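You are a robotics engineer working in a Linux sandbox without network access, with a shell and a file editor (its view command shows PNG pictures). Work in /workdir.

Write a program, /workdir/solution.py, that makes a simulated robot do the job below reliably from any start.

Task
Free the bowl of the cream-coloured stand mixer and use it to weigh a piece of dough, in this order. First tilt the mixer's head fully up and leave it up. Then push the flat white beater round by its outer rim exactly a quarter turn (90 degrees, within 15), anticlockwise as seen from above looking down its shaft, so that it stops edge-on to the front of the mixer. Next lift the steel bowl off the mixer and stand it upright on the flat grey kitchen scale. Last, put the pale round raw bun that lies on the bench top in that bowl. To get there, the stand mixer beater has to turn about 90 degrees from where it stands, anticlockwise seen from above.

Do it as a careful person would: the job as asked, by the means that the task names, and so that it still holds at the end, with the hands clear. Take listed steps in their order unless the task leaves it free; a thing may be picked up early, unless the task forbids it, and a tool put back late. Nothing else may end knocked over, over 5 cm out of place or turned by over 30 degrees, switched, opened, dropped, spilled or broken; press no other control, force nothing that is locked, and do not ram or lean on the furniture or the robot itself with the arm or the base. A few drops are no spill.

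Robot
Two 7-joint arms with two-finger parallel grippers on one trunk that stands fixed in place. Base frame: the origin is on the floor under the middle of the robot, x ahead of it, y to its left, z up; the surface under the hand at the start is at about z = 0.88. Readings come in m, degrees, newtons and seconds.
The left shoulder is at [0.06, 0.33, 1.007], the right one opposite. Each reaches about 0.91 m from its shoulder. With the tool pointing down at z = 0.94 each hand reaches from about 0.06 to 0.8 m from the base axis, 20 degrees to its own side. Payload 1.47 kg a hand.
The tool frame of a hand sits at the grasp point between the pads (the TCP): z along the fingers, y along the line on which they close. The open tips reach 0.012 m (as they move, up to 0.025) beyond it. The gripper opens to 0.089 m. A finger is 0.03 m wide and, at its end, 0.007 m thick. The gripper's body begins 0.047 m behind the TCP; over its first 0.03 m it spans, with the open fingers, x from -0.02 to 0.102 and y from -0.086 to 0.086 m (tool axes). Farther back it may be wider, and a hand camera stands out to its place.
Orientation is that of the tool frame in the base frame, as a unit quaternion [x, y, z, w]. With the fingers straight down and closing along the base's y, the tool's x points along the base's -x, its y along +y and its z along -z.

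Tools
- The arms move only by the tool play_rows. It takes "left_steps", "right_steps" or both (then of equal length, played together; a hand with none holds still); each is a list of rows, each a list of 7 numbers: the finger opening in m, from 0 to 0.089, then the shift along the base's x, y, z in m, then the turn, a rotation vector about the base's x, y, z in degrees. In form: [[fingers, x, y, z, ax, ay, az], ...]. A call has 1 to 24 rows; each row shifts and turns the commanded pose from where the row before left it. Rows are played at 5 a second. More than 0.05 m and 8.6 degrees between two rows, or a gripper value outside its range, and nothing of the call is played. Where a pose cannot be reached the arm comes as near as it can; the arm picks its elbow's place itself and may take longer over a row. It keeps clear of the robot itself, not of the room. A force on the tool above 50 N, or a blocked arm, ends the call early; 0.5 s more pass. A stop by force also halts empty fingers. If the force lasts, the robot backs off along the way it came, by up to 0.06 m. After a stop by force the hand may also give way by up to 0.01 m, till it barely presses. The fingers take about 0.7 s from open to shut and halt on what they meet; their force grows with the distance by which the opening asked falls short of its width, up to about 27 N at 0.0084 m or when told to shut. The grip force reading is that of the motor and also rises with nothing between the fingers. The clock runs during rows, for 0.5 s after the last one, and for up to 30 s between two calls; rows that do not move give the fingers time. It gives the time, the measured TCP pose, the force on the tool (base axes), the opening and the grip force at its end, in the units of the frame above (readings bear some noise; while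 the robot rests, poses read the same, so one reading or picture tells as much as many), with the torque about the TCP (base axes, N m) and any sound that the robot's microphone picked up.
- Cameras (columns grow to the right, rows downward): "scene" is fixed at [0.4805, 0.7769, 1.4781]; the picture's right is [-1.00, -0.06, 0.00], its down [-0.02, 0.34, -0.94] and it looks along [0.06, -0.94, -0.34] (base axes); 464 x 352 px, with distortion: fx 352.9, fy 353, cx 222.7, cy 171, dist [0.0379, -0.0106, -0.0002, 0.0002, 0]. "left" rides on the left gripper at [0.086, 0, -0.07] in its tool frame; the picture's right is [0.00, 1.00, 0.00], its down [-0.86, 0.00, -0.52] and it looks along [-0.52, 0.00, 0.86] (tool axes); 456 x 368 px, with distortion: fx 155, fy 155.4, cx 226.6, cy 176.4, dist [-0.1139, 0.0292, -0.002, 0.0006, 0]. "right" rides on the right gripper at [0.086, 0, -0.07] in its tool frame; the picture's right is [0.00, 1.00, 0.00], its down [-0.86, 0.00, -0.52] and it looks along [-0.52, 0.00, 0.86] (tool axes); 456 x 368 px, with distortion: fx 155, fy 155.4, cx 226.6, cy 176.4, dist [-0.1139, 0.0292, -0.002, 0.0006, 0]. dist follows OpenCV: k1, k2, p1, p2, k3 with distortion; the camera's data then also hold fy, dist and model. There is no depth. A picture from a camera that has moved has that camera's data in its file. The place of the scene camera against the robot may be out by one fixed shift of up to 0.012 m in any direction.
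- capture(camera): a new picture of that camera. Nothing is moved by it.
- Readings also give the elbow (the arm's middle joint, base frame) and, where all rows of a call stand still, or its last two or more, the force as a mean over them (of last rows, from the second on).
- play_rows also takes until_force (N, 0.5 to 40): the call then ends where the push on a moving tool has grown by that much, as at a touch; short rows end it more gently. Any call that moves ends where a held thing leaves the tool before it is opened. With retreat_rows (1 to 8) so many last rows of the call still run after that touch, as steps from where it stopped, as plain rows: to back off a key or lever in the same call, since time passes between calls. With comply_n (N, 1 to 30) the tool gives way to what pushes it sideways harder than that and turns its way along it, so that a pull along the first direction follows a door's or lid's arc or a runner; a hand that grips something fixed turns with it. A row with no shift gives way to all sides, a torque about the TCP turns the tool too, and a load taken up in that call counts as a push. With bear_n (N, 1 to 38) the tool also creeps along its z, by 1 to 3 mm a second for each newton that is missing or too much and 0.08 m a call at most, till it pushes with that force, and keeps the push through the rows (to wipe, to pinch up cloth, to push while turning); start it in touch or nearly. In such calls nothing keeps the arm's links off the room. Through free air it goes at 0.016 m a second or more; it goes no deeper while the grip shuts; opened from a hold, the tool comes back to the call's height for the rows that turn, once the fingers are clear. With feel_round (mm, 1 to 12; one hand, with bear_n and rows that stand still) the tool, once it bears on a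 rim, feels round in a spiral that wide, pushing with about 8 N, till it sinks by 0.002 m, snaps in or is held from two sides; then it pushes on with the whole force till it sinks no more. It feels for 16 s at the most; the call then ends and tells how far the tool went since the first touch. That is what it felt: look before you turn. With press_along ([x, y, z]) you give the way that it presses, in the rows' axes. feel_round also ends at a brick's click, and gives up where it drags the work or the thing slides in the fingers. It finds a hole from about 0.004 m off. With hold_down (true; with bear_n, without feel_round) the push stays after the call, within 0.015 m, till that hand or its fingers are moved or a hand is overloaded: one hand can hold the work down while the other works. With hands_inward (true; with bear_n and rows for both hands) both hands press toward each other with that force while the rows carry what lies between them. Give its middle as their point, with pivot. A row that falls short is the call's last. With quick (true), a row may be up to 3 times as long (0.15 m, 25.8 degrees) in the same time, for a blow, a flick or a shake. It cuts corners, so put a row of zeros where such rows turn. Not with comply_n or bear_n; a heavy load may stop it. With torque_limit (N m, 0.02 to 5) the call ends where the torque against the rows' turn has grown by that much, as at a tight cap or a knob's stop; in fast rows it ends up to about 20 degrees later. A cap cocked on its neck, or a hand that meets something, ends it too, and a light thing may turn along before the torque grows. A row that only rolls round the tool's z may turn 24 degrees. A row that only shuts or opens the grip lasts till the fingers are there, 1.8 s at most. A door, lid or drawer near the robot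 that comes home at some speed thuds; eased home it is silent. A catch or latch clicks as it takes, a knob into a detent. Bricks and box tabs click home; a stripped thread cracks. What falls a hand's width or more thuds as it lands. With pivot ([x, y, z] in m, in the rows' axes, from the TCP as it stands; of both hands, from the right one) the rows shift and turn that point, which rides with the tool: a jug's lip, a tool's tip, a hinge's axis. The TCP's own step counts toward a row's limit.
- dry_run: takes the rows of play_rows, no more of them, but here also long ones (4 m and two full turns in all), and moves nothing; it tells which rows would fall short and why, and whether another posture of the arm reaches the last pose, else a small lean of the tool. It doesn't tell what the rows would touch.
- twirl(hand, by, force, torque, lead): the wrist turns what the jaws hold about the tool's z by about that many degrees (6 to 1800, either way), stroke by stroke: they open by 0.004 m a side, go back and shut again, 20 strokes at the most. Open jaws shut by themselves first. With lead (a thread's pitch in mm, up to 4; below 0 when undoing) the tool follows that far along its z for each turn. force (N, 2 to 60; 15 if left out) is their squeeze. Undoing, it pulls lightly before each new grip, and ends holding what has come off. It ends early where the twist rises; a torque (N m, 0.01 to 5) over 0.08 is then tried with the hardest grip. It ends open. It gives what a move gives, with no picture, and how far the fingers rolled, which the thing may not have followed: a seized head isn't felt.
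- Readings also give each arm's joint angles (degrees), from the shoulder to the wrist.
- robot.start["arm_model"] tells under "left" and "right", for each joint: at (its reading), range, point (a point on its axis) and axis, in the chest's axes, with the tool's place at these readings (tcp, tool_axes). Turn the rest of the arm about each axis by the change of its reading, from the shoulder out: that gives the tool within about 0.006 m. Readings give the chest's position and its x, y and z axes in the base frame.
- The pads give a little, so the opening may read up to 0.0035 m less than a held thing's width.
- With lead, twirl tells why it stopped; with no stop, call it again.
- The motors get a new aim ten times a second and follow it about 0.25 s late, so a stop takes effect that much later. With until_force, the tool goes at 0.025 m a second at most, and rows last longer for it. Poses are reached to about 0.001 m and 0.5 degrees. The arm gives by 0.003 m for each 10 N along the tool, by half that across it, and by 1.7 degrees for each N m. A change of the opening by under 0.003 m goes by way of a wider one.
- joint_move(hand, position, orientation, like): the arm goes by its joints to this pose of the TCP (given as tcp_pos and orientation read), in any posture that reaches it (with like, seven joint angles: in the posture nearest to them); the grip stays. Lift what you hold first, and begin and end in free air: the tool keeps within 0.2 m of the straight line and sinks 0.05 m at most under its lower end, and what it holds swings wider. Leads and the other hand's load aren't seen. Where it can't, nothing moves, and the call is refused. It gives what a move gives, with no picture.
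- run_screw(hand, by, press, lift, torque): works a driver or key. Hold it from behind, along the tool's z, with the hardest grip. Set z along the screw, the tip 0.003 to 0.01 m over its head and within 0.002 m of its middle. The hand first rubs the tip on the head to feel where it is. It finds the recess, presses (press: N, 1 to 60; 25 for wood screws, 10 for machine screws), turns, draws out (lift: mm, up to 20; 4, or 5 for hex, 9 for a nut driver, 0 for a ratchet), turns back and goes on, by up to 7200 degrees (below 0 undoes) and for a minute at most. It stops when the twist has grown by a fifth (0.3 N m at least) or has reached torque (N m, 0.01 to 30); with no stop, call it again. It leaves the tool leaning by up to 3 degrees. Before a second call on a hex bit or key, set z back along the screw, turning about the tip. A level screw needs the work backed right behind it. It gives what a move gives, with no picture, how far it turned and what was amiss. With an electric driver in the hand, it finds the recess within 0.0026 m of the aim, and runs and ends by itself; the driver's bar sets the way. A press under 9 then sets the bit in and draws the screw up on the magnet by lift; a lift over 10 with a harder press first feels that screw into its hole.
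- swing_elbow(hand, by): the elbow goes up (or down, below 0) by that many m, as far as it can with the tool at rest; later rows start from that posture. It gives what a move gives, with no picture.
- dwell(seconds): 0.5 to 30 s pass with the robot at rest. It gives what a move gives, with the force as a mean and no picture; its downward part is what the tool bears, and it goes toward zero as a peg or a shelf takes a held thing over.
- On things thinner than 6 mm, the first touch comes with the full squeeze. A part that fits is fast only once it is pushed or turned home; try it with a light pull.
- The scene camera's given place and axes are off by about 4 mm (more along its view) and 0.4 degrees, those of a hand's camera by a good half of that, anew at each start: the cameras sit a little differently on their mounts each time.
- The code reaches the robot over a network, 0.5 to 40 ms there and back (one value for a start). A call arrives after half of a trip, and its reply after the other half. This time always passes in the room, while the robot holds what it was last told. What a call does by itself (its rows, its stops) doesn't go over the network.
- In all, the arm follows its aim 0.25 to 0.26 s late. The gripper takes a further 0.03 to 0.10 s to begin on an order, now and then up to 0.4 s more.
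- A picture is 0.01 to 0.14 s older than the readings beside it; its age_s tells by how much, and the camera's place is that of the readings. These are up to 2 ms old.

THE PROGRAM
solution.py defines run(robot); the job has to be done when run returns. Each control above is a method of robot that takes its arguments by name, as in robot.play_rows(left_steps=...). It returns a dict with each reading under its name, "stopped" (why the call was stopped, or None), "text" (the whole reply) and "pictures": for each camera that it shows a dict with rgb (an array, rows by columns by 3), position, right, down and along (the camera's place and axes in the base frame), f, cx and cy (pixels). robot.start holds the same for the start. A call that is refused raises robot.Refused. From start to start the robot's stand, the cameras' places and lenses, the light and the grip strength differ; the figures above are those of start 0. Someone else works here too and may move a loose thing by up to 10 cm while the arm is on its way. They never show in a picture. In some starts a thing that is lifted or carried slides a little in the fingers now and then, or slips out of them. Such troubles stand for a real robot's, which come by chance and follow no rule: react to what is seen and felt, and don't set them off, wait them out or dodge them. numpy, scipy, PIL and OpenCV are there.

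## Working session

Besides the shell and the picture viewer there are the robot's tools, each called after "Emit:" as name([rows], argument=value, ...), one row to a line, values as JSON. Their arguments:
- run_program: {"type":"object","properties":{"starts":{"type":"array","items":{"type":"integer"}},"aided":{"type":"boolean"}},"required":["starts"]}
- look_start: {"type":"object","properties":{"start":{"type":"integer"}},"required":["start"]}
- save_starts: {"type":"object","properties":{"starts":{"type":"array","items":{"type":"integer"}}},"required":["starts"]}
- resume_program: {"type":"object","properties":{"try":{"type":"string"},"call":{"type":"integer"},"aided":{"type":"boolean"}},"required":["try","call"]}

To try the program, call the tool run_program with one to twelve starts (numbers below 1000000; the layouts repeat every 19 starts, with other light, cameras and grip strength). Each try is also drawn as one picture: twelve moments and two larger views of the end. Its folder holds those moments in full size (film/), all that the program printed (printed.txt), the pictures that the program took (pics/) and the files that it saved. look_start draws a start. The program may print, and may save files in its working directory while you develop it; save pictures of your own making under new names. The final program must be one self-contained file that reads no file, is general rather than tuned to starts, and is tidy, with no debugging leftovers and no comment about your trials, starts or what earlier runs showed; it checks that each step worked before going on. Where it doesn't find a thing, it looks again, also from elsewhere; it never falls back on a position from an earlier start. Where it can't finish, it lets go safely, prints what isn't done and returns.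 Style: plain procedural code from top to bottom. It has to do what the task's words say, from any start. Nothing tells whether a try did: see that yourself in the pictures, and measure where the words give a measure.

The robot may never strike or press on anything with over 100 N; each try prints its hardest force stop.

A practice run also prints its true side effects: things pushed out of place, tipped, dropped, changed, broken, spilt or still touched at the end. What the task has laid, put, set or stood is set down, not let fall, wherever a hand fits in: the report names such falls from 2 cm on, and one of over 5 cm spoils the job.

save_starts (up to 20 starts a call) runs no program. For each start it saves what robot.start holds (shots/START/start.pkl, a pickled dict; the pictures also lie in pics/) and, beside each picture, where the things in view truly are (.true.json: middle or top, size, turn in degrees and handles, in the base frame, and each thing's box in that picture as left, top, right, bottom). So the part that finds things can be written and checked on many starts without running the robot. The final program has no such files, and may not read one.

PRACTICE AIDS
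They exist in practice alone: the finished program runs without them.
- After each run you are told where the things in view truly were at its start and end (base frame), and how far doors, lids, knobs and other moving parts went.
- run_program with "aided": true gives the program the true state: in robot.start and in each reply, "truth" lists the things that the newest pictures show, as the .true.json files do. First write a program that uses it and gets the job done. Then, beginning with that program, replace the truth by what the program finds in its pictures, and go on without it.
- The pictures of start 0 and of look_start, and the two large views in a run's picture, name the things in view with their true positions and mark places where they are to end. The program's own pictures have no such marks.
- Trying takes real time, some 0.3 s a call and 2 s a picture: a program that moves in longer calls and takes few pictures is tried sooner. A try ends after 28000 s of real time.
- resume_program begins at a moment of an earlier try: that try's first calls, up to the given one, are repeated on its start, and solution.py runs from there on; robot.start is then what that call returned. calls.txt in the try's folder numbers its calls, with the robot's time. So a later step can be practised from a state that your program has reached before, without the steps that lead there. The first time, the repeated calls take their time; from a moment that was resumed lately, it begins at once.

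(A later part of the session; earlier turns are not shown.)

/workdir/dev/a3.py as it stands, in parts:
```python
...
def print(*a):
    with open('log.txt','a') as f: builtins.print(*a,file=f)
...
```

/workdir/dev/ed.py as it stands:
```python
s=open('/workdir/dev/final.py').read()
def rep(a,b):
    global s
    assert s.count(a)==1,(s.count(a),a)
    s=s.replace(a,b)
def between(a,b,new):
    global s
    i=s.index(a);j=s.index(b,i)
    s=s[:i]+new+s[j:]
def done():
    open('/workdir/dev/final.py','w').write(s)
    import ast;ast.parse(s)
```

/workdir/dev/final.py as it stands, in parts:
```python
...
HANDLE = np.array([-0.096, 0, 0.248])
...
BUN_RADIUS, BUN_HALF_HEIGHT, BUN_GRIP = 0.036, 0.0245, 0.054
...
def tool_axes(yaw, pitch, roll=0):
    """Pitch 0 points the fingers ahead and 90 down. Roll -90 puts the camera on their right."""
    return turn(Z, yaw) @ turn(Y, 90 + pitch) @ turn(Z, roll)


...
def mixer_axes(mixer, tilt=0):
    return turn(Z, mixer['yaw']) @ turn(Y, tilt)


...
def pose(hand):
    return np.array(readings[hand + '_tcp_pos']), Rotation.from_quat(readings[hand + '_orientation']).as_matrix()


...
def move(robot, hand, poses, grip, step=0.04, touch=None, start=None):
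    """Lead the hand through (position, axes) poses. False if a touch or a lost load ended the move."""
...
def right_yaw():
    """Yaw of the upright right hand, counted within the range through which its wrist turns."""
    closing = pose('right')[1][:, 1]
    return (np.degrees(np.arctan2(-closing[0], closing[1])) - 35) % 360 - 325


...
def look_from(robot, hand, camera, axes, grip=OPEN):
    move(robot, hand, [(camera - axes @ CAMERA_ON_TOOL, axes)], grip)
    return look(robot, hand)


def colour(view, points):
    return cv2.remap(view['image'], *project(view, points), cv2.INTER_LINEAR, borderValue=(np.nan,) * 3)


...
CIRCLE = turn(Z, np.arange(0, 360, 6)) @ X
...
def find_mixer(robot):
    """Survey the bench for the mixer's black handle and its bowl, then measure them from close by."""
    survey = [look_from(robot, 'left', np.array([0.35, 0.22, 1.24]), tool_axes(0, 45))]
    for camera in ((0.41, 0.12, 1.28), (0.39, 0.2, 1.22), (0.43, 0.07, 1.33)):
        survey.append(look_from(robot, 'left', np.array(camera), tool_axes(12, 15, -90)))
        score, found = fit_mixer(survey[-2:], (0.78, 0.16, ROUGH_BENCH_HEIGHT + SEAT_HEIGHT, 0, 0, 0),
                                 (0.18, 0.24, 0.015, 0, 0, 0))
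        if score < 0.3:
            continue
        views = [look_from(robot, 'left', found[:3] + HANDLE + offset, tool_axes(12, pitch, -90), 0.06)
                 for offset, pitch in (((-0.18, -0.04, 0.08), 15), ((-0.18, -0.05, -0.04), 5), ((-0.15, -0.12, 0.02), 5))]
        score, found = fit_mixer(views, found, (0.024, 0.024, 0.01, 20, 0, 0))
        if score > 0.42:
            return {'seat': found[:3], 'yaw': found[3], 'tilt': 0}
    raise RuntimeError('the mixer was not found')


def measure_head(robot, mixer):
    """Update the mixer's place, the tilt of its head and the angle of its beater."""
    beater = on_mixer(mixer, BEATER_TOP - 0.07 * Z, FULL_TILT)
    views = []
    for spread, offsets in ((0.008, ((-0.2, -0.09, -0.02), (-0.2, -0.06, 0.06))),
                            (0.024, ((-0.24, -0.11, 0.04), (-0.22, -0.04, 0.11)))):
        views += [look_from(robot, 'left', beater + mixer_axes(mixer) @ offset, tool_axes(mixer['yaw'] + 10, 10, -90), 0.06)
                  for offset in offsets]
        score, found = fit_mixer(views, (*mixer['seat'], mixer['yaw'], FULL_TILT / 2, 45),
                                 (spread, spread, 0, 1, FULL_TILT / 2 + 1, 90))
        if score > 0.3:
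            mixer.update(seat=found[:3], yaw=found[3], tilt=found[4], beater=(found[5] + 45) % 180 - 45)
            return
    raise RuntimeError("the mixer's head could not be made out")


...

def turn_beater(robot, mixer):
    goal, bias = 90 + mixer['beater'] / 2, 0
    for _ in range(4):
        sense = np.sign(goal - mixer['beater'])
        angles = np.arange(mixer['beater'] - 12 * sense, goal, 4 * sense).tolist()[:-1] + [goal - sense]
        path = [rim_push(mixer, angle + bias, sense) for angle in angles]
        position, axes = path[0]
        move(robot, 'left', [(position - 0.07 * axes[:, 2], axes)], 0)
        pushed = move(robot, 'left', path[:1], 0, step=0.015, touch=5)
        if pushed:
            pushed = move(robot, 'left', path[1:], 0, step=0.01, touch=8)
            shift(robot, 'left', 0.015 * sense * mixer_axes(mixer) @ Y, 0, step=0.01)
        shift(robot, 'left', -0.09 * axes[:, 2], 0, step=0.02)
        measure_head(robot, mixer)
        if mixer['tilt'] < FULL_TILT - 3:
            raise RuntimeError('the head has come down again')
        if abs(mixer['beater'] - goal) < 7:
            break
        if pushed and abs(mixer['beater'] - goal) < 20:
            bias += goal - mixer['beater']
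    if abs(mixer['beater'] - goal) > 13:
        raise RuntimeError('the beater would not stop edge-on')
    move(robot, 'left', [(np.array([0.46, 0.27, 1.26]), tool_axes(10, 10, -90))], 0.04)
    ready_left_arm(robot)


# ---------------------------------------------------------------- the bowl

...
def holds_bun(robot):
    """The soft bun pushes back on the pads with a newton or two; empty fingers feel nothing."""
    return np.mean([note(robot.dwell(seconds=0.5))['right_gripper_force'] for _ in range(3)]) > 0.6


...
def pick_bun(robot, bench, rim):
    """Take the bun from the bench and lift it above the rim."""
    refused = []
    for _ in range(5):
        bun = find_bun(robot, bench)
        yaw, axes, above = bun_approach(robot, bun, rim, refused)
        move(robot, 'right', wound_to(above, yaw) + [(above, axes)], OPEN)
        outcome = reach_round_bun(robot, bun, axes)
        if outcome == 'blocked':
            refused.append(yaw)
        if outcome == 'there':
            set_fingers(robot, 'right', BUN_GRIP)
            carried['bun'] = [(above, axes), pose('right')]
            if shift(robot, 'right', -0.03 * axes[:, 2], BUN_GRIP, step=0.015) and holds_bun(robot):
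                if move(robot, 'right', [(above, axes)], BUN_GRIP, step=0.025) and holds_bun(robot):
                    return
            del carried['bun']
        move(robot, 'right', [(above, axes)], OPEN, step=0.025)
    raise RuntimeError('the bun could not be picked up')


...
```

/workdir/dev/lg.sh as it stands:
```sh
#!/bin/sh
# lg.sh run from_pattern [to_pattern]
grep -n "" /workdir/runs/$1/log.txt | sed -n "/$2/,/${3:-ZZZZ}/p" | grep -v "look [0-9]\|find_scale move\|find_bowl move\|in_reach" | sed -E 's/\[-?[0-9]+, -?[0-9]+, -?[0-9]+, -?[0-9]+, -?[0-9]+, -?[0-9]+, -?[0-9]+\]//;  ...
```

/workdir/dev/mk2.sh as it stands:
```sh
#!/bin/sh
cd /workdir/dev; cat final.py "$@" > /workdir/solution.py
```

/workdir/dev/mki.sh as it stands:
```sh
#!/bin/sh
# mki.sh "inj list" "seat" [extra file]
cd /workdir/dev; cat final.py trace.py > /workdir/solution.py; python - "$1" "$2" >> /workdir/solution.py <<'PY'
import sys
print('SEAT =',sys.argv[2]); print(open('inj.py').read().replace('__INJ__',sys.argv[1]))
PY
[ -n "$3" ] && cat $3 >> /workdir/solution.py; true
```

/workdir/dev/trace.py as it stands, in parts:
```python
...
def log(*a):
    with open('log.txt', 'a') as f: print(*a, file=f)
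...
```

```bash
cd /workdir/dev; ./mki.sh "[('left','p[1]<0.185',0.02,3)]" "[0.7495,0.1438,0.9205]"
```

```text
(no output)
```

Emit:
resume_program(try="runs/021_start9", call=64, aided=true)

```text
start 9: the program ran to its end; ended at 284 s after 123 calls; force stops 0; side effects: none; picture: runs/029_start9/film.png
truly, at the start (base frame, m): stand mixer head middle [0.831, 0.14, 1.166], turned to -0.0 degrees (shut 0.0, open 50.0); stand mixer beater middle [0.75, 0.14, 1.011], turned to 0.0 degrees (shut 0.0, open 180.0); mixer bowl middle [0.75, 0.122, 0.996], turned -90.0 degrees; kitchen scale pan top [0.458, 0.01, 0.898], turned -90.0 degrees; raw bun middle [0.45, -0.2, 0.904]; microwave power dial middle [0.695, 0.392, 1.074], turned to 180.0 degrees (shut 0.0, open 180.0); tea towel middle [0.511, 0.51, 0.881], its own corners [[0.327, 0.649, 0.881], [0.325, 0.386, 0.881], [0.687, 0.377, 0.881], [0.69, 0.64, 0.881]], 100% lying open; kitchen scale tare button middle [0.354, -0.045, 0.899], slid to -0.0 (shut 0.0, open 0.002); kitchen cleaner bottle trigger middle [0.366, 0.758, 1.105], turned to -0.0 degrees (shut 0.0, open 20.0)
truly, at the end (base frame, m): stand mixer head middle [0.916, 0.14, 1.242], turned to 49.9 degrees (shut 0.0, open 50.0); stand mixer beater middle [0.746, 0.14, 1.204], turned to 84.1 degrees (shut 0.0, open 180.0); mixer bowl middle [0.467, -0.002, 0.973], turned -74.0 degrees; raw bun middle [0.469, 0.007, 0.928]; microwave power dial middle [0.695, 0.392, 1.074], turned to 180.0 degrees (shut 0.0, open 180.0); kitchen scale tare button middle [0.354, -0.045, 0.899], slid to -0.0 (shut 0.0, open 0.002); tea towel middle [0.511, 0.51, 0.881], its own corners [[0.327, 0.649, 0.881], [0.325, 0.386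, 0.881], [0.687, 0.377, 0.881], [0.69, 0.64, 0.881]], 100% lying open; microwave timer dial middle [0.695, 0.392, 0.977], turned to 0.0 degrees (shut 0.0, open 300.0); kitchen scale middle [0.44, 0.01, 0.889], turned -90.0 degrees
truly, parts that move: stand mixer head turns from 0 (shut) to 50 (open) degrees: -0 at the start, -0 to 50 on the way, 49.9 at the end; stand mixer beater turns from 0 (shut) to 180 (open) degrees: 0 at the start, 0 to 84.1 on the way, 84.1 at the end; microwave power dial turns from 0 (shut) to 180 (open) degrees: 180 at the start, 180 to 180 on the way, 180 at the end; kitchen scale tare button slides from 0 (shut) to 2 (open) mm: -0 at the start, -0 to -0 on the way, -0 at the end; kitchen cleaner bottle trigger turns from 0 (shut) to 20 (open) degrees: -0 at the start, -0 to -0 on the way, -0 at the end; microwave timer dial turns from 0 (shut) to 300 (open) degrees: 0 at the start, 0 to 0 on the way, 0 at the end; top steel cabinet drawer slides from 0 (shut) to 475 (open) mm: 0 at the start, 0 to 0 on the way, 0 at the end; stand mixer speed dial turns from 0 (shut) to 120 (open) degrees: 0 at the start, 0 to 0 on the way, 0 at the end
Done: the head is up, the beater is edge-on, and the bun lies in the bowl on the scale.
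```

```bash
cd /workdir/dev; ./lg.sh 029_start9 "INJECT" "find_bun" | cut -c1-200 | head -70
```

```text
24: INJECT 0 [0.5256 0.1776 1.0407]
25: carry_bowl move l t 129.5 [0.526 0.177 1.041] F [0.2, 0.2, -0.1] op 0.02 0.1 STOP the held thing left the tool (injected) | 49.9 84.1 [[0.528, 0.069, 0.973], 0, -84.0] [0.45, -0.2, 0.904
26: catch_bowl move l t 131.4 [0.526 0.178 1.018] F [-0.6, -1.2, 0.3] op 0.0301 0.1 STOP row 6 (left hand): | 49.9 84.1 [[0.528, 0.069, 0.973], 0, -84.0] [0.45, -0.2, 0.904]
27: catch_bowl set_fingers l t 133.1 [0.526 0.178 1.018] F [0.0, -0.5, -0.2] op 0.0053 26.8 | 49.9 84.1 [[0.531, 0.064, 0.973], 0, -83.0] [0.45, -0.2, 0.904]
28:* carry_bowl catch_bowl 0.0s True
29: take_weight move l t 134.3 [0.526 0.178 1.021] F [1.1, -0.4, -5.1] op 0.0057 27.2 | 49.9 84.1 [[0.531, 0.065, 0.974], 1, -83.0] [0.45, -0.2, 0.904]
30: take_weight move l t 135.5 [0.526 0.178 1.028] F [0.0, -0.7, -6.1] op 0.0064 27.4 | 49.9 84.1 [[0.529, 0.065, 0.978], 3, -84.0] [0.45, -0.2, 0.904]
31: take_weight move l t 136.6 [0.526 0.178 1.032] F [0.7, 0.4, -5.9] op 0.0064 27.7 | 49.9 84.1 [[0.528, 0.066, 0.982], 3, -84.0] [0.45, -0.2, 0.904]
32: take_weight move l t 137.8 [0.526 0.178 1.038] F [0.1, -0.4, -6.7] op 0.0064 27.6 | 49.9 84.1 [[0.528, 0.065, 0.988], 3, -84.0] [0.45, -0.2, 0.904]
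33:* bears_bowl mean_force 0.0s [ 0.1 1.2 -6.8]
34:* carry_bowl take_weight 0.0s True
35:* carry_bowl way_to_bare_bench 0.0s [0.04 0.07 0. ]
36: carry_bowl move l t 142.9 [0.566 0.248 1.036] F [-0.8, -0.8, -5.7] op 0.0064 28.2 | 49.9 84.1 [[0.568, 0.135, 0.986], 3, -84.0] [0.45, -0.2, 0.904]
37:* set_bowl_down mean_force 0.0s [ 0.1 0.7 -6.1]
38: set_bowl_down move l t 146.9 [0.565 0.247 1. ] F [-1.0, -0.9, -5.6] op 0.0054 27.7 STOP row 12 (left hand): the force on the tool changed by as muc | 49.9 84.1 [[0.57, 0.133, 0.955], 0, 
39:* set_bowl_down mean_force 0.0s [ 0.3 -0.1 -5. ]
40: set_bowl_down move l t 149.0 [0.566 0.248 1. ] F [0.1, -0.1, -2.9] op 0.0054 27.5 | 49.9 84.1 [[0.57, 0.134, 0.955], 0, -83.0] [0.45, -0.2, 0.904]
41:* set_bowl_down mean_force 0.0s [ 0.5 0.5 -0.3]
42: set_bowl_down set_fingers l t 152.7 [0.566 0.248 1. ] F [1.2, -0.4, 0.2] op 0.0398 0.1 | 49.9 84.1 [[0.571, 0.134, 0.955], 0, -83.0] [0.45, -0.2, 0.904]
43: move_bowl move l t 154.6 [0.533 0.249 1.067] F [0.5, -0.7, 0.5] op 0.0398 0.2 | 49.9 84.1 [[0.571, 0.134, 0.955], 0, -83.0] [0.45, -0.2, 0.904]
46:* find_scale fit_scale 0.3s (0.7, array([ 0.4416, 0.0081, 0.8985, -0.25 ]))
51:* find_bowl fit_rim 1.3s (0.6, array([ 0.5749, 0.1526, 1.0302, 0. , -1.875 ]))
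52: grasp_bowl move l t 161.6 [0.547 0.251 1.064] F [-0.4, 0.4, 0.0] op 0.04 0.1 | 49.9 84.1 [[0.571, 0.134, 0.955], 0, -83.0] [0.45, -0.2, 0.904]
53: grasp_bowl move l t 165.0 [0.577 0.247 1.006] F [0.2, 0.2, 0.2] op 0.04 0.0 | 49.9 84.1 [[0.571, 0.134, 0.955], 0, -83.0] [0.45, -0.2, 0.904]
54: grasp_bowl set_fingers l t 166.7 [0.576 0.246 1.006] F [-2.2, -1.6, 0.1] op 0.0049 26.7 | 49.9 84.1 [[0.581, 0.132, 0.955], 0, -78.0] [0.45, -0.2, 0.904]
55:* move_bowl grasp_bowl 0.0s True
56: take_weight move l t 167.8 [0.577 0.247 1.01 ] F [-1.4, -0.1, -2.6] op 0.0049 26.7 | 49.9 84.1 [[0.582, 0.134, 0.956], 2, -77.0] [0.45, -0.2, 0.904]
57: take_weight move l t 169.0 [0.577 0.247 1.015] F [-0.3, -0.5, -3.3] op 0.005 26.9 | 49.9 84.1 [[0.584, 0.136, 0.956], 4, -77.0] [0.45, -0.2, 0.904]
58: take_weight move l t 170.1 [0.578 0.247 1.02 ] F [-0.6, -0.3, -5.9] op 0.005 27.1 | 49.9 84.1 [[0.584, 0.137, 0.958], 5, -77.0] [0.45, -0.2, 0.904]
59:* bears_bowl mean_force 0.0s [ 0.6 0.4 -5.3]
60:* move_bowl take_weight 0.0s True
61: carry_bowl move l t 172.8 [0.577 0.247 1.04 ] F [0.5, 0.4, -6.2] op 0.005 27.4 | 49.9 84.1 [[0.583, 0.137, 0.981], 4, -77.0] [0.45, -0.2, 0.904]
62:* bears_bowl mean_force 0.0s [ 0.2 -1. -6.1]
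63: carry_bowl move l t 178.2 [0.519 0.178 1.04 ] F [-0.1, 0.2, -5.3] op 0.005 26.7 | 49.9 84.1 [[0.524, 0.068, 0.98], 4, -77.0] [0.45, -0.2, 0.904]
64:* bears_bowl mean_force 0.0s [ 0. -0.3 -5.5]
67:* find_scale fit_scale 0.3s (0.64, array([ 0.4419, 0.0072, 0.8985, -0.75 ]))
68: carry_bowl move l t 184.2 [0.477 0.124 1.042] F [0.1, 0.4, -1.2] op 0.0104 0.0 STOP row 7 (left hand): | 49.9 84.1 [[0.486, 0.015, 0.974], 3, -76.0] [0.45, -0.2, 0.904]
69:* set_bowl_down mean_force 0.0s [-0.3 -0.5 0.1]
70:* set_bowl_down mean_force 0.0s [-0.8 -1.3 0.4]
71: set_bowl_down set_fingers l t 188.3 [0.477 0.124 1.04 ] F [-0.5, 0.3, 0.1] op 0.0399 0.0 | 49.9 84.1 [[0.483, 0.012, 0.973], 0, -78.0] [0.45, -0.2, 0.904]
72: move_bowl move l t 190.2 [0.445 0.124 1.107] F [-0.5, -1.1, 0.2] op 0.0399 0.0 | 49.9 84.1 [[0.483, 0.012, 0.973], 0, -78.0] [0.45, -0.2, 0.904]
75:* find_scale fit_scale 0.3s (0.62, array([ 0.4413, 0.0081, 0.8985, -0.25 ]))
80:* find_bowl fit_rim 1.0s (0.66, array([ 0.4826, 0.0284, 1.0489, 0.9375, -1.5625]))
81: grasp_bowl move l t 196.2 [0.457 0.123 1.086] F [0.1, 0.1, -0.4] op 0.0399 0.1 | 49.9 84.1 [[0.483, 0.012, 0.973], 0, -78.0] [0.45, -0.2, 0.904]
82: grasp_bowl move l t 199.6 [0.483 0.126 1.026] F [-0.3, -0.6, -0.1] op 0.0399 0.0 | 49.9 84.1 [[0.483, 0.012, 0.973], 0, -78.0] [0.45, -0.2, 0.904]
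83: grasp_bowl set_fingers l t 201.3 [0.482 0.126 1.026] F [-2.0, -0.8, 0.3] op 0.0064 28.3 | 49.9 84.1 [[0.484, 0.013, 0.973], 0, -77.0] [0.45, -0.2, 0.904]
84:* move_bowl grasp_bowl 0.0s True
85: take_weight move l t 202.5 [0.483 0.126 1.029] F [0.6, -0.6, -3.8] op 0.006 27.2 | 49.9 84.1 [[0.493, 0.014, 0.973], 1, -73.0] [0.45, -0.2, 0.904]
86: take_weight move l t 203.6 [0.484 0.126 1.034] F [0.1, -0.4, -4.4] op 0.006 27.5 | 49.9 84.1 [[0.492, 0.015, 0.974], 4, -74.0] [0.45, -0.2, 0.904]
87: take_weight move l t 204.8 [0.484 0.126 1.04 ] F [-0.2, -0.5, -3.9] op 0.0065 27.9 | 49.9 84.1 [[0.489, 0.018, 0.975], 6, -75.0] [0.45, -0.2, 0.904]
88:* bears_bowl mean_force 0.0s [ 0. 0.1 -4.9]
89:* move_bowl take_weight 0.0s True
92:* find_scale fit_scale 0.3s (0.61, array([ 0.4425, 0.0069, 0.8985, -1.5 ]))
93: carry_bowl move l t 209.3 [0.457 0.101 1.04 ] F [0.2, 0.5, -2.7] op 0.0065 27.8 | 49.9 84.1 [[0.462, -0.007, 0.975], 6, -75.0] [0.45, -0.2, 0.904]
94:* bears_bowl mean_force 0.0s [ 0.4 0. -3.7]
95:* set_bowl_down mean_force 0.0s [-0.7 -0.7 -4.8]
96: set_bowl_down move l t 213.3 [0.458 0.101 1.027] F [-0.5, -1.1, -2.3] op 0.0054 28.0 STOP row 5 (left hand): | 49.9 84.1 [[0.468, -0.012, 0.973], 0, -73.0] [0.45, -0.2, 0.904]
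97:* set_bowl_down mean_force 0.0s [-0.1 -0.7 -2.9]
98: set_bowl_down move l t 215.3 [0.458 0.102 1.027] F [-0.1, 1.9, 2.4] op 0.0054 26.9 | 49.9 84.1 [[0.468, -0.011, 0.973], 1, -73.0] [0.45, -0.2, 0.904]
99:* set_bowl_down mean_force 0.0s [-0.3 2.2 1.9]
100: set_bowl_down set_fingers l t 218.6 [0.458 0.102 1.028] F [-1.0, -0.3, -0.1] op 0.0401 0.0 | 49.9 84.1 [[0.468, -0.011, 0.973], 0, -73.0] [0.45, -0.2, 0.904]
101: move_bowl move l t 220.6 [0.425 0.099 1.094] F [-0.6, -0.4, 0.3] op 0.0401 0.1 | 49.9 84.1 [[0.468, -0.011, 0.973], 0, -73.0] [0.45, -0.2, 0.904]
104:* find_scale fit_scale 0.3s (0.55, array([ 0.4416, 0.0062, 0.8985, -1.75 ]))
109:* find_bowl fit_rim 1.1s (0.65, array([ 0.4691, 0.0042, 1.0486, 0.625 , -0.9375]))
110: move_bowl move l t 227.7 [0.348 0.33 1.231] F [-0.9, 0.7, 0.7] op 0.0402 0.0 | 49.9 84.1 [[0.468, -0.011, 0.973], 0, -73.0] [0.45, -0.2, 0.904]
111: find_bun move r t 228.8 [ 0.436 -0.24 1.161] F [0.2, -0.5, 0.0] op 0.089 0.1 | 49.9 84.1 [[0.468, -0.011, 0.973], 0, -73.0] [0.45, -0.2, 0.904]
```

```bash
cd /workdir/dev; python - <<'E'
s=open('final.py').read()
i=s.index('def turn_beater');j=s.index('# ---------------------------------------------------------------- the bowl')
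t=s[i:j].replace("goal, bias = 90 + mixer['beater'] / 2, 0","goal, bias = 90 + mixer['beater'] / 2, 22").replace("        measure_head(robot, mixer)\n","        measure_head(robot, mixer)\n        bias = 0 if bias == 22 else bias\n        log('BEATER', mixer['beater'], pushed)\n").replace("np.arange(mixer['beater'] - 12 * sense,","np.arange(mixer['beater'] - 12 * sense - (bias == 22) * 22,")
open('x2.py','w').write('\n'+t+'''
def move_bowl(robot, mixer): raise RuntimeError('enough')
''')
E
sh mk2.sh trace.py x2.py
```

```text
(no output)
```

Emit:
run_program(starts=[1], aided=true)

```text
start 1: the program ran to its end; ended at 123 s after 85 calls; force stops 0; side effects: none; picture: runs/030_start1/film.png
truly, at the start (base frame, m): stand mixer head middle [0.881, 0.14, 1.166], turned to -0.0 degrees (shut 0.0, open 50.0); stand mixer beater middle [0.8, 0.14, 1.011], turned to 0.0 degrees (shut 0.0, open 180.0); mixer bowl middle [0.8, 0.122, 0.996], turned -90.0 degrees; kitchen scale pan top [0.508, 0.01, 0.898], turned -90.0 degrees; raw bun middle [0.5, -0.2, 0.904]; kitchen scale tare button middle [0.404, -0.045, 0.899], slid to -0.0 (shut 0.0, open 0.002)
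truly, at the end (base frame, m): stand mixer head middle [0.966, 0.14, 1.242], turned to 49.9 degrees (shut 0.0, open 50.0); stand mixer beater middle [0.796, 0.14, 1.204], turned to 91.3 degrees (shut 0.0, open 180.0); mixer bowl middle [0.8, 0.122, 0.996], turned -90.0 degrees; kitchen scale pan top [0.508, 0.01, 0.898], turned -90.0 degrees; raw bun middle [0.5, -0.2, 0.904]; mixer bowl top [0.8, 0.14, 0.926], turned -90.0 degrees; microwave power dial middle [0.745, 0.392, 1.074], turned to 180.0 degrees (shut 0.0, open 180.0)
truly, parts that move: stand mixer head turns from 0 (shut) to 50 (open) degrees: -0 at the start, -0 to 50 on the way, 49.9 at the end; stand mixer beater turns from 0 (shut) to 180 (open) degrees: 0 at the start, 0 to 111.9 on the way, 91.3 at the end; kitchen scale tare button slides from 0 (shut) to 2 (open) mm: -0 at the start, -0 to -0 on the way, -0 at the end; microwave power dial turns from 0 (shut) to 180 (open) degrees: 180 at the start, 180 to 180 on the way, 180 at the end; microwave timer dial turns from 0 (shut) to 300 (open) degrees: 0 at the start, 0 to 0 on the way, 0 at the end; stand mixer speed dial turns from 0 (shut) to 120 (open) degrees: 0 at the start, 0 to 0 on the way, 0 at the end; microwave door turns from 0 (shut) to 100 (open) degrees: 0 at the start, 0 to 0 on the way, 0 at the end
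Stopped: enough. Not done: stand the bowl on the scale; put the bun in the bowl.
```

```bash
cd /workdir/dev; ./lg.sh 030_start1 "turn_beater" | cut -c1-170 | head -50
```

```text
62: turn_beater move l t 73.8 [0.697 0.196 1.152] F [0.3, 0.8, -0.4] op 0.0 16.7 | 50.0 0.0 [[0.8, 0.122, 0.996], 0, -90.0] [0.5, -0.2, 0.904]
63: turn_beater move l t 77.3 [0.765 0.201 1.151] F [-0.1, -0.4, -0.7] op 0.0 16.5 | 50.0 0.0 [[0.8, 0.122, 0.996], 0, -90.0] [0.5, -0.2, 0.904]
64: turn_beater move l t 84.6 [0.731 0.141 1.227] F [0.4, 0.5, 0.5] op 0.0 16.3 | 49.9 111.9 [[0.8, 0.122, 0.996], 0, -90.0] [0.5, -0.2, 0.904]
65: turn_beater move l t 85.8 [0.73 0.156 1.227] F [-0.4, 0.4, 0.3] op 0.0 17.2 | 49.9 111.9 [[0.8, 0.122, 0.996], 0, -90.0] [0.5, -0.2, 0.904]
66: turn_beater move l t 87.5 [0.64 0.149 1.227] F [-0.2, -0.5, 0.1] op 0.0 17.5 | 49.9 111.9 [[0.8, 0.122, 0.996], 0, -90.0] [0.5, -0.2, 0.904]
67: measure_head move l t 88.6 [0.635 0.148 1.161] F [-0.1, 0.0, 0.3] op 0.0603 0.0 | 49.9 111.9 [[0.8, 0.122, 0.996], 0, -90.0] [0.5, -0.2, 0.904]
69: measure_head move l t 90.0 [0.639 0.176 1.244] F [0.0, 0.4, 0.1] op 0.0603 0.0 | 49.9 111.9 [[0.8, 0.122, 0.996], 0, -90.0] [0.5, -0.2, 0.904]
71:* measure_head fit_mixer 2.8s (0.55, array([ 0.8005, 0.1403, 0.9189, -0.25 , 50.4688, 111.25 ]))
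72:BEATER 111.25 True
73: turn_beater move l t 94.3 [0.666 0.092 1.204] F [0.2, -0.6, -1.0] op 0.0002 17.6 | 49.9 111.9 [[0.8, 0.122, 0.996], 0, -90.0] [0.5, -0.2, 0.904]
74: turn_beater move l t 97.9 [0.736 0.094 1.203] F [0.2, 0.8, -1.5] op 0.0002 17.9 | 49.9 111.9 [[0.8, 0.122, 0.996], 0, -90.0] [0.5, -0.2, 0.904]
75: turn_beater move l t 100.2 [0.731 0.118 1.222] F [1.2, 0.0, 0.3] op 0.0002 17.7 | 49.9 91.3 [[0.8, 0.122, 0.996], 0, -90.0] [0.5, -0.2, 0.904]
76: turn_beater move l t 101.3 [0.731 0.104 1.222] F [-0.4, 0.3, -0.4] op 0.0002 17.5 | 49.9 91.3 [[0.8, 0.122, 0.996], 0, -90.0] [0.5, -0.2, 0.904]
77: turn_beater move l t 103.2 [0.641 0.096 1.222] F [0.0, -0.1, 0.1] op 0.0002 17.3 | 49.9 91.3 [[0.8, 0.122, 0.996], 0, -90.0] [0.5, -0.2, 0.904]
78: measure_head move l t 104.3 [0.64 0.147 1.162] F [0.4, 0.6, -0.8] op 0.0605 0.0 | 49.9 91.3 [[0.8, 0.122, 0.996], 0, -90.0] [0.5, -0.2, 0.904]
80: measure_head move l t 105.7 [0.64 0.179 1.243] F [0.4, 0.0, 0.1] op 0.0605 0.1 | 49.9 91.3 [[0.8, 0.122, 0.996], 0, -90.0] [0.5, -0.2, 0.904]
82:* measure_head fit_mixer 2.7s (0.58, array([ 0.797 , 0.1398, 0.9189, 0.125 , 50.2734, 91.25 ]))
83:BEATER 91.25 True
84: turn_beater move l t 110.3 [0.458 0.269 1.259] F [-0.6, -0.1, -0.9] op 0.0403 0.1 | 49.9 91.3 [[0.8, 0.122, 0.996], 0, -90.0] [0.5, -0.2, 0.904]
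85: let_go set_fingers l t 115.1 [0.46 0.25 1.22] F [-0.2, 0.6, 0.9] op 0.0622 0.0 | 49.9 91.3 [[0.8, 0.122, 0.996], 0, -90.0] [0.5, -0.2, 0.904]
87: let_go move l t 118.2 [0.434 0.25 1.275] F [-0.1, -0.3, 0.2] op 0.0622 0.1 | 49.9 91.3 [[0.8, 0.122, 0.996], 0, -90.0] [0.5, -0.2, 0.904]
88: let_go set_fingers r t 119.6 [ 0.327 -0.33 1.229] F [0.3, -0.4, -0.2] op 0.0889 0.0 | 49.9 91.3 [[0.8, 0.122, 0.996], 0, -90.0] [0.5, -0.2, 0.904]
90: let_go move r t 122.7 [ 0.326 -0.331 1.29 ] F [0.1, -0.4, 0.7] op 0.0889 0.0 | 49.9 91.3 [[0.8, 0.122, 0.996], 0, -90.0] [0.5, -0.2, 0.904]
```

```bash
cd /workdir/dev; python - <<'E'
from ed import *
rep('''                if move(robot, 'right', [(above, axes)], BUN_GRIP, step=0.025) and holds_bun(robot):
''','''                if move(robot, 'right', [(above, axes)], BUN_GRIP, step=0.025):
''')
done()
E
awk 'length>118{print NR": "length": "$0}' final.py; python - <<'E'
import ast,re
s=open('/workdir/dev/final.py').read();t=ast.parse(s)
names=[]
for n in t.body:
    if isinstance(n,ast.FunctionDef):
        names.append(n.name)
        loads={x.id for x in ast.walk(n) if isinstance(x,ast.Name) and isinstance(x.ctx,ast.Load)}
        st={x.id for x in ast.walk(n) if isinstance(x,ast.Name) and isinstance(x.ctx,ast.Store)}|{a.arg for x in ast.walk(n) if isinstance(x,ast.arguments) for a in x.args}
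        if st-loads-{'_'}:print(n.name,st-loads)
    if isinstance(n,ast.Assign):names+=[x.id for x in ast.walk(n.targets[0]) if isinstance(x,ast.Name)]
print([n for n in names if len(re.findall(r'\b'+n+r'\b',s))<2])
E
```

```text
157: 120:     return [((pose('right')[0] + position) / 2, tool_axes((right_yaw() + yaw) / 2, 90)), (position, tool_axes(yaw, 90))]
345: 122:                  for offset, pitch in (((-0.18, -0.04, 0.08), 15), ((-0.18, -0.05, -0.04), 5), ((-0.15, -0.12, 0.02), 5))]
358: 124:         views += [look_from(robot, 'left', beater + mixer_axes(mixer) @ offset, tool_axes(mixer['yaw'] + 10, 10, -90), 0.06)
615: 126:             dough, wall = np.nanmedian(colour(view, np.array([bun + 0.015 * CIRCLE, rim + 0.09 * CIRCLE - 0.05 * Z])), (1, 2))
[]
```

```bash
cd /workdir/dev; python - <<'E'
from ed import *
rep('''    return [((pose('right')[0] + position) / 2, tool_axes((right_yaw() + yaw) / 2, 90)), (position, tool_axes(yaw, 90))]
''','''    halfway = (pose('right')[0] + position) / 2, tool_axes((right_yaw() + yaw) / 2, 90)
    return [halfway, (position, tool_axes(yaw, 90))]
''')
rep('''        views = [look_from(robot, 'left', found[:3] + HANDLE + offset, tool_axes(12, pitch, -90), 0.06)
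                 for offset, pitch in (((-0.18, -0.04, 0.08), 15), ((-0.18, -0.05, -0.04), 5), ((-0.15, -0.12, 0.02), 5))]
''','''        close_ups = ((-0.18, -0.04, 0.08), 15), ((-0.18, -0.05, -0.04), 5), ((-0.15, -0.12, 0.02), 5)
        views = [look_from(robot, 'left', found[:3] + HANDLE + offset, tool_axes(12, pitch, -90), 0.06)
                 for offset, pitch in close_ups]
''')
rep('''    views = []
    for spread, offsets in ((0.008,''','''    views, axes = [], tool_axes(mixer['yaw'] + 10, 10, -90)
    for spread, offsets in ((0.008,''')
rep('''        views += [look_from(robot, 'left', beater + mixer_axes(mixer) @ offset, tool_axes(mixer['yaw'] + 10, 10, -90), 0.06)
                  for offset in offsets]
''','''        views += [look_from(robot, 'left', beater + mixer_axes(mixer) @ offset, axes, 0.06) for offset in offsets]
''')
rep('''            dough, wall = np.nanmedian(colour(view, np.array([bun + 0.015 * CIRCLE, rim + 0.09 * CIRCLE - 0.05 * Z])), (1, 2))
''','''            rings = np.array([bun + 0.015 * CIRCLE, rim + 0.09 * CIRCLE - 0.05 * Z])
            dough, wall = np.nanmedian(colour(view, rings), (1, 2))
''')
rep('''def turn_beater(robot, mixer):
    goal''','''def turn_beater(robot, mixer):
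    """Push the rim round to where the beater is both a quarter turn on and edge-on."""
    goal''')
done()
E
sh mk2.sh; cmp final.py ../solution.py; grep -n "open(\|truth\|pickle" ../solution.py
```

```text
(no output)
```

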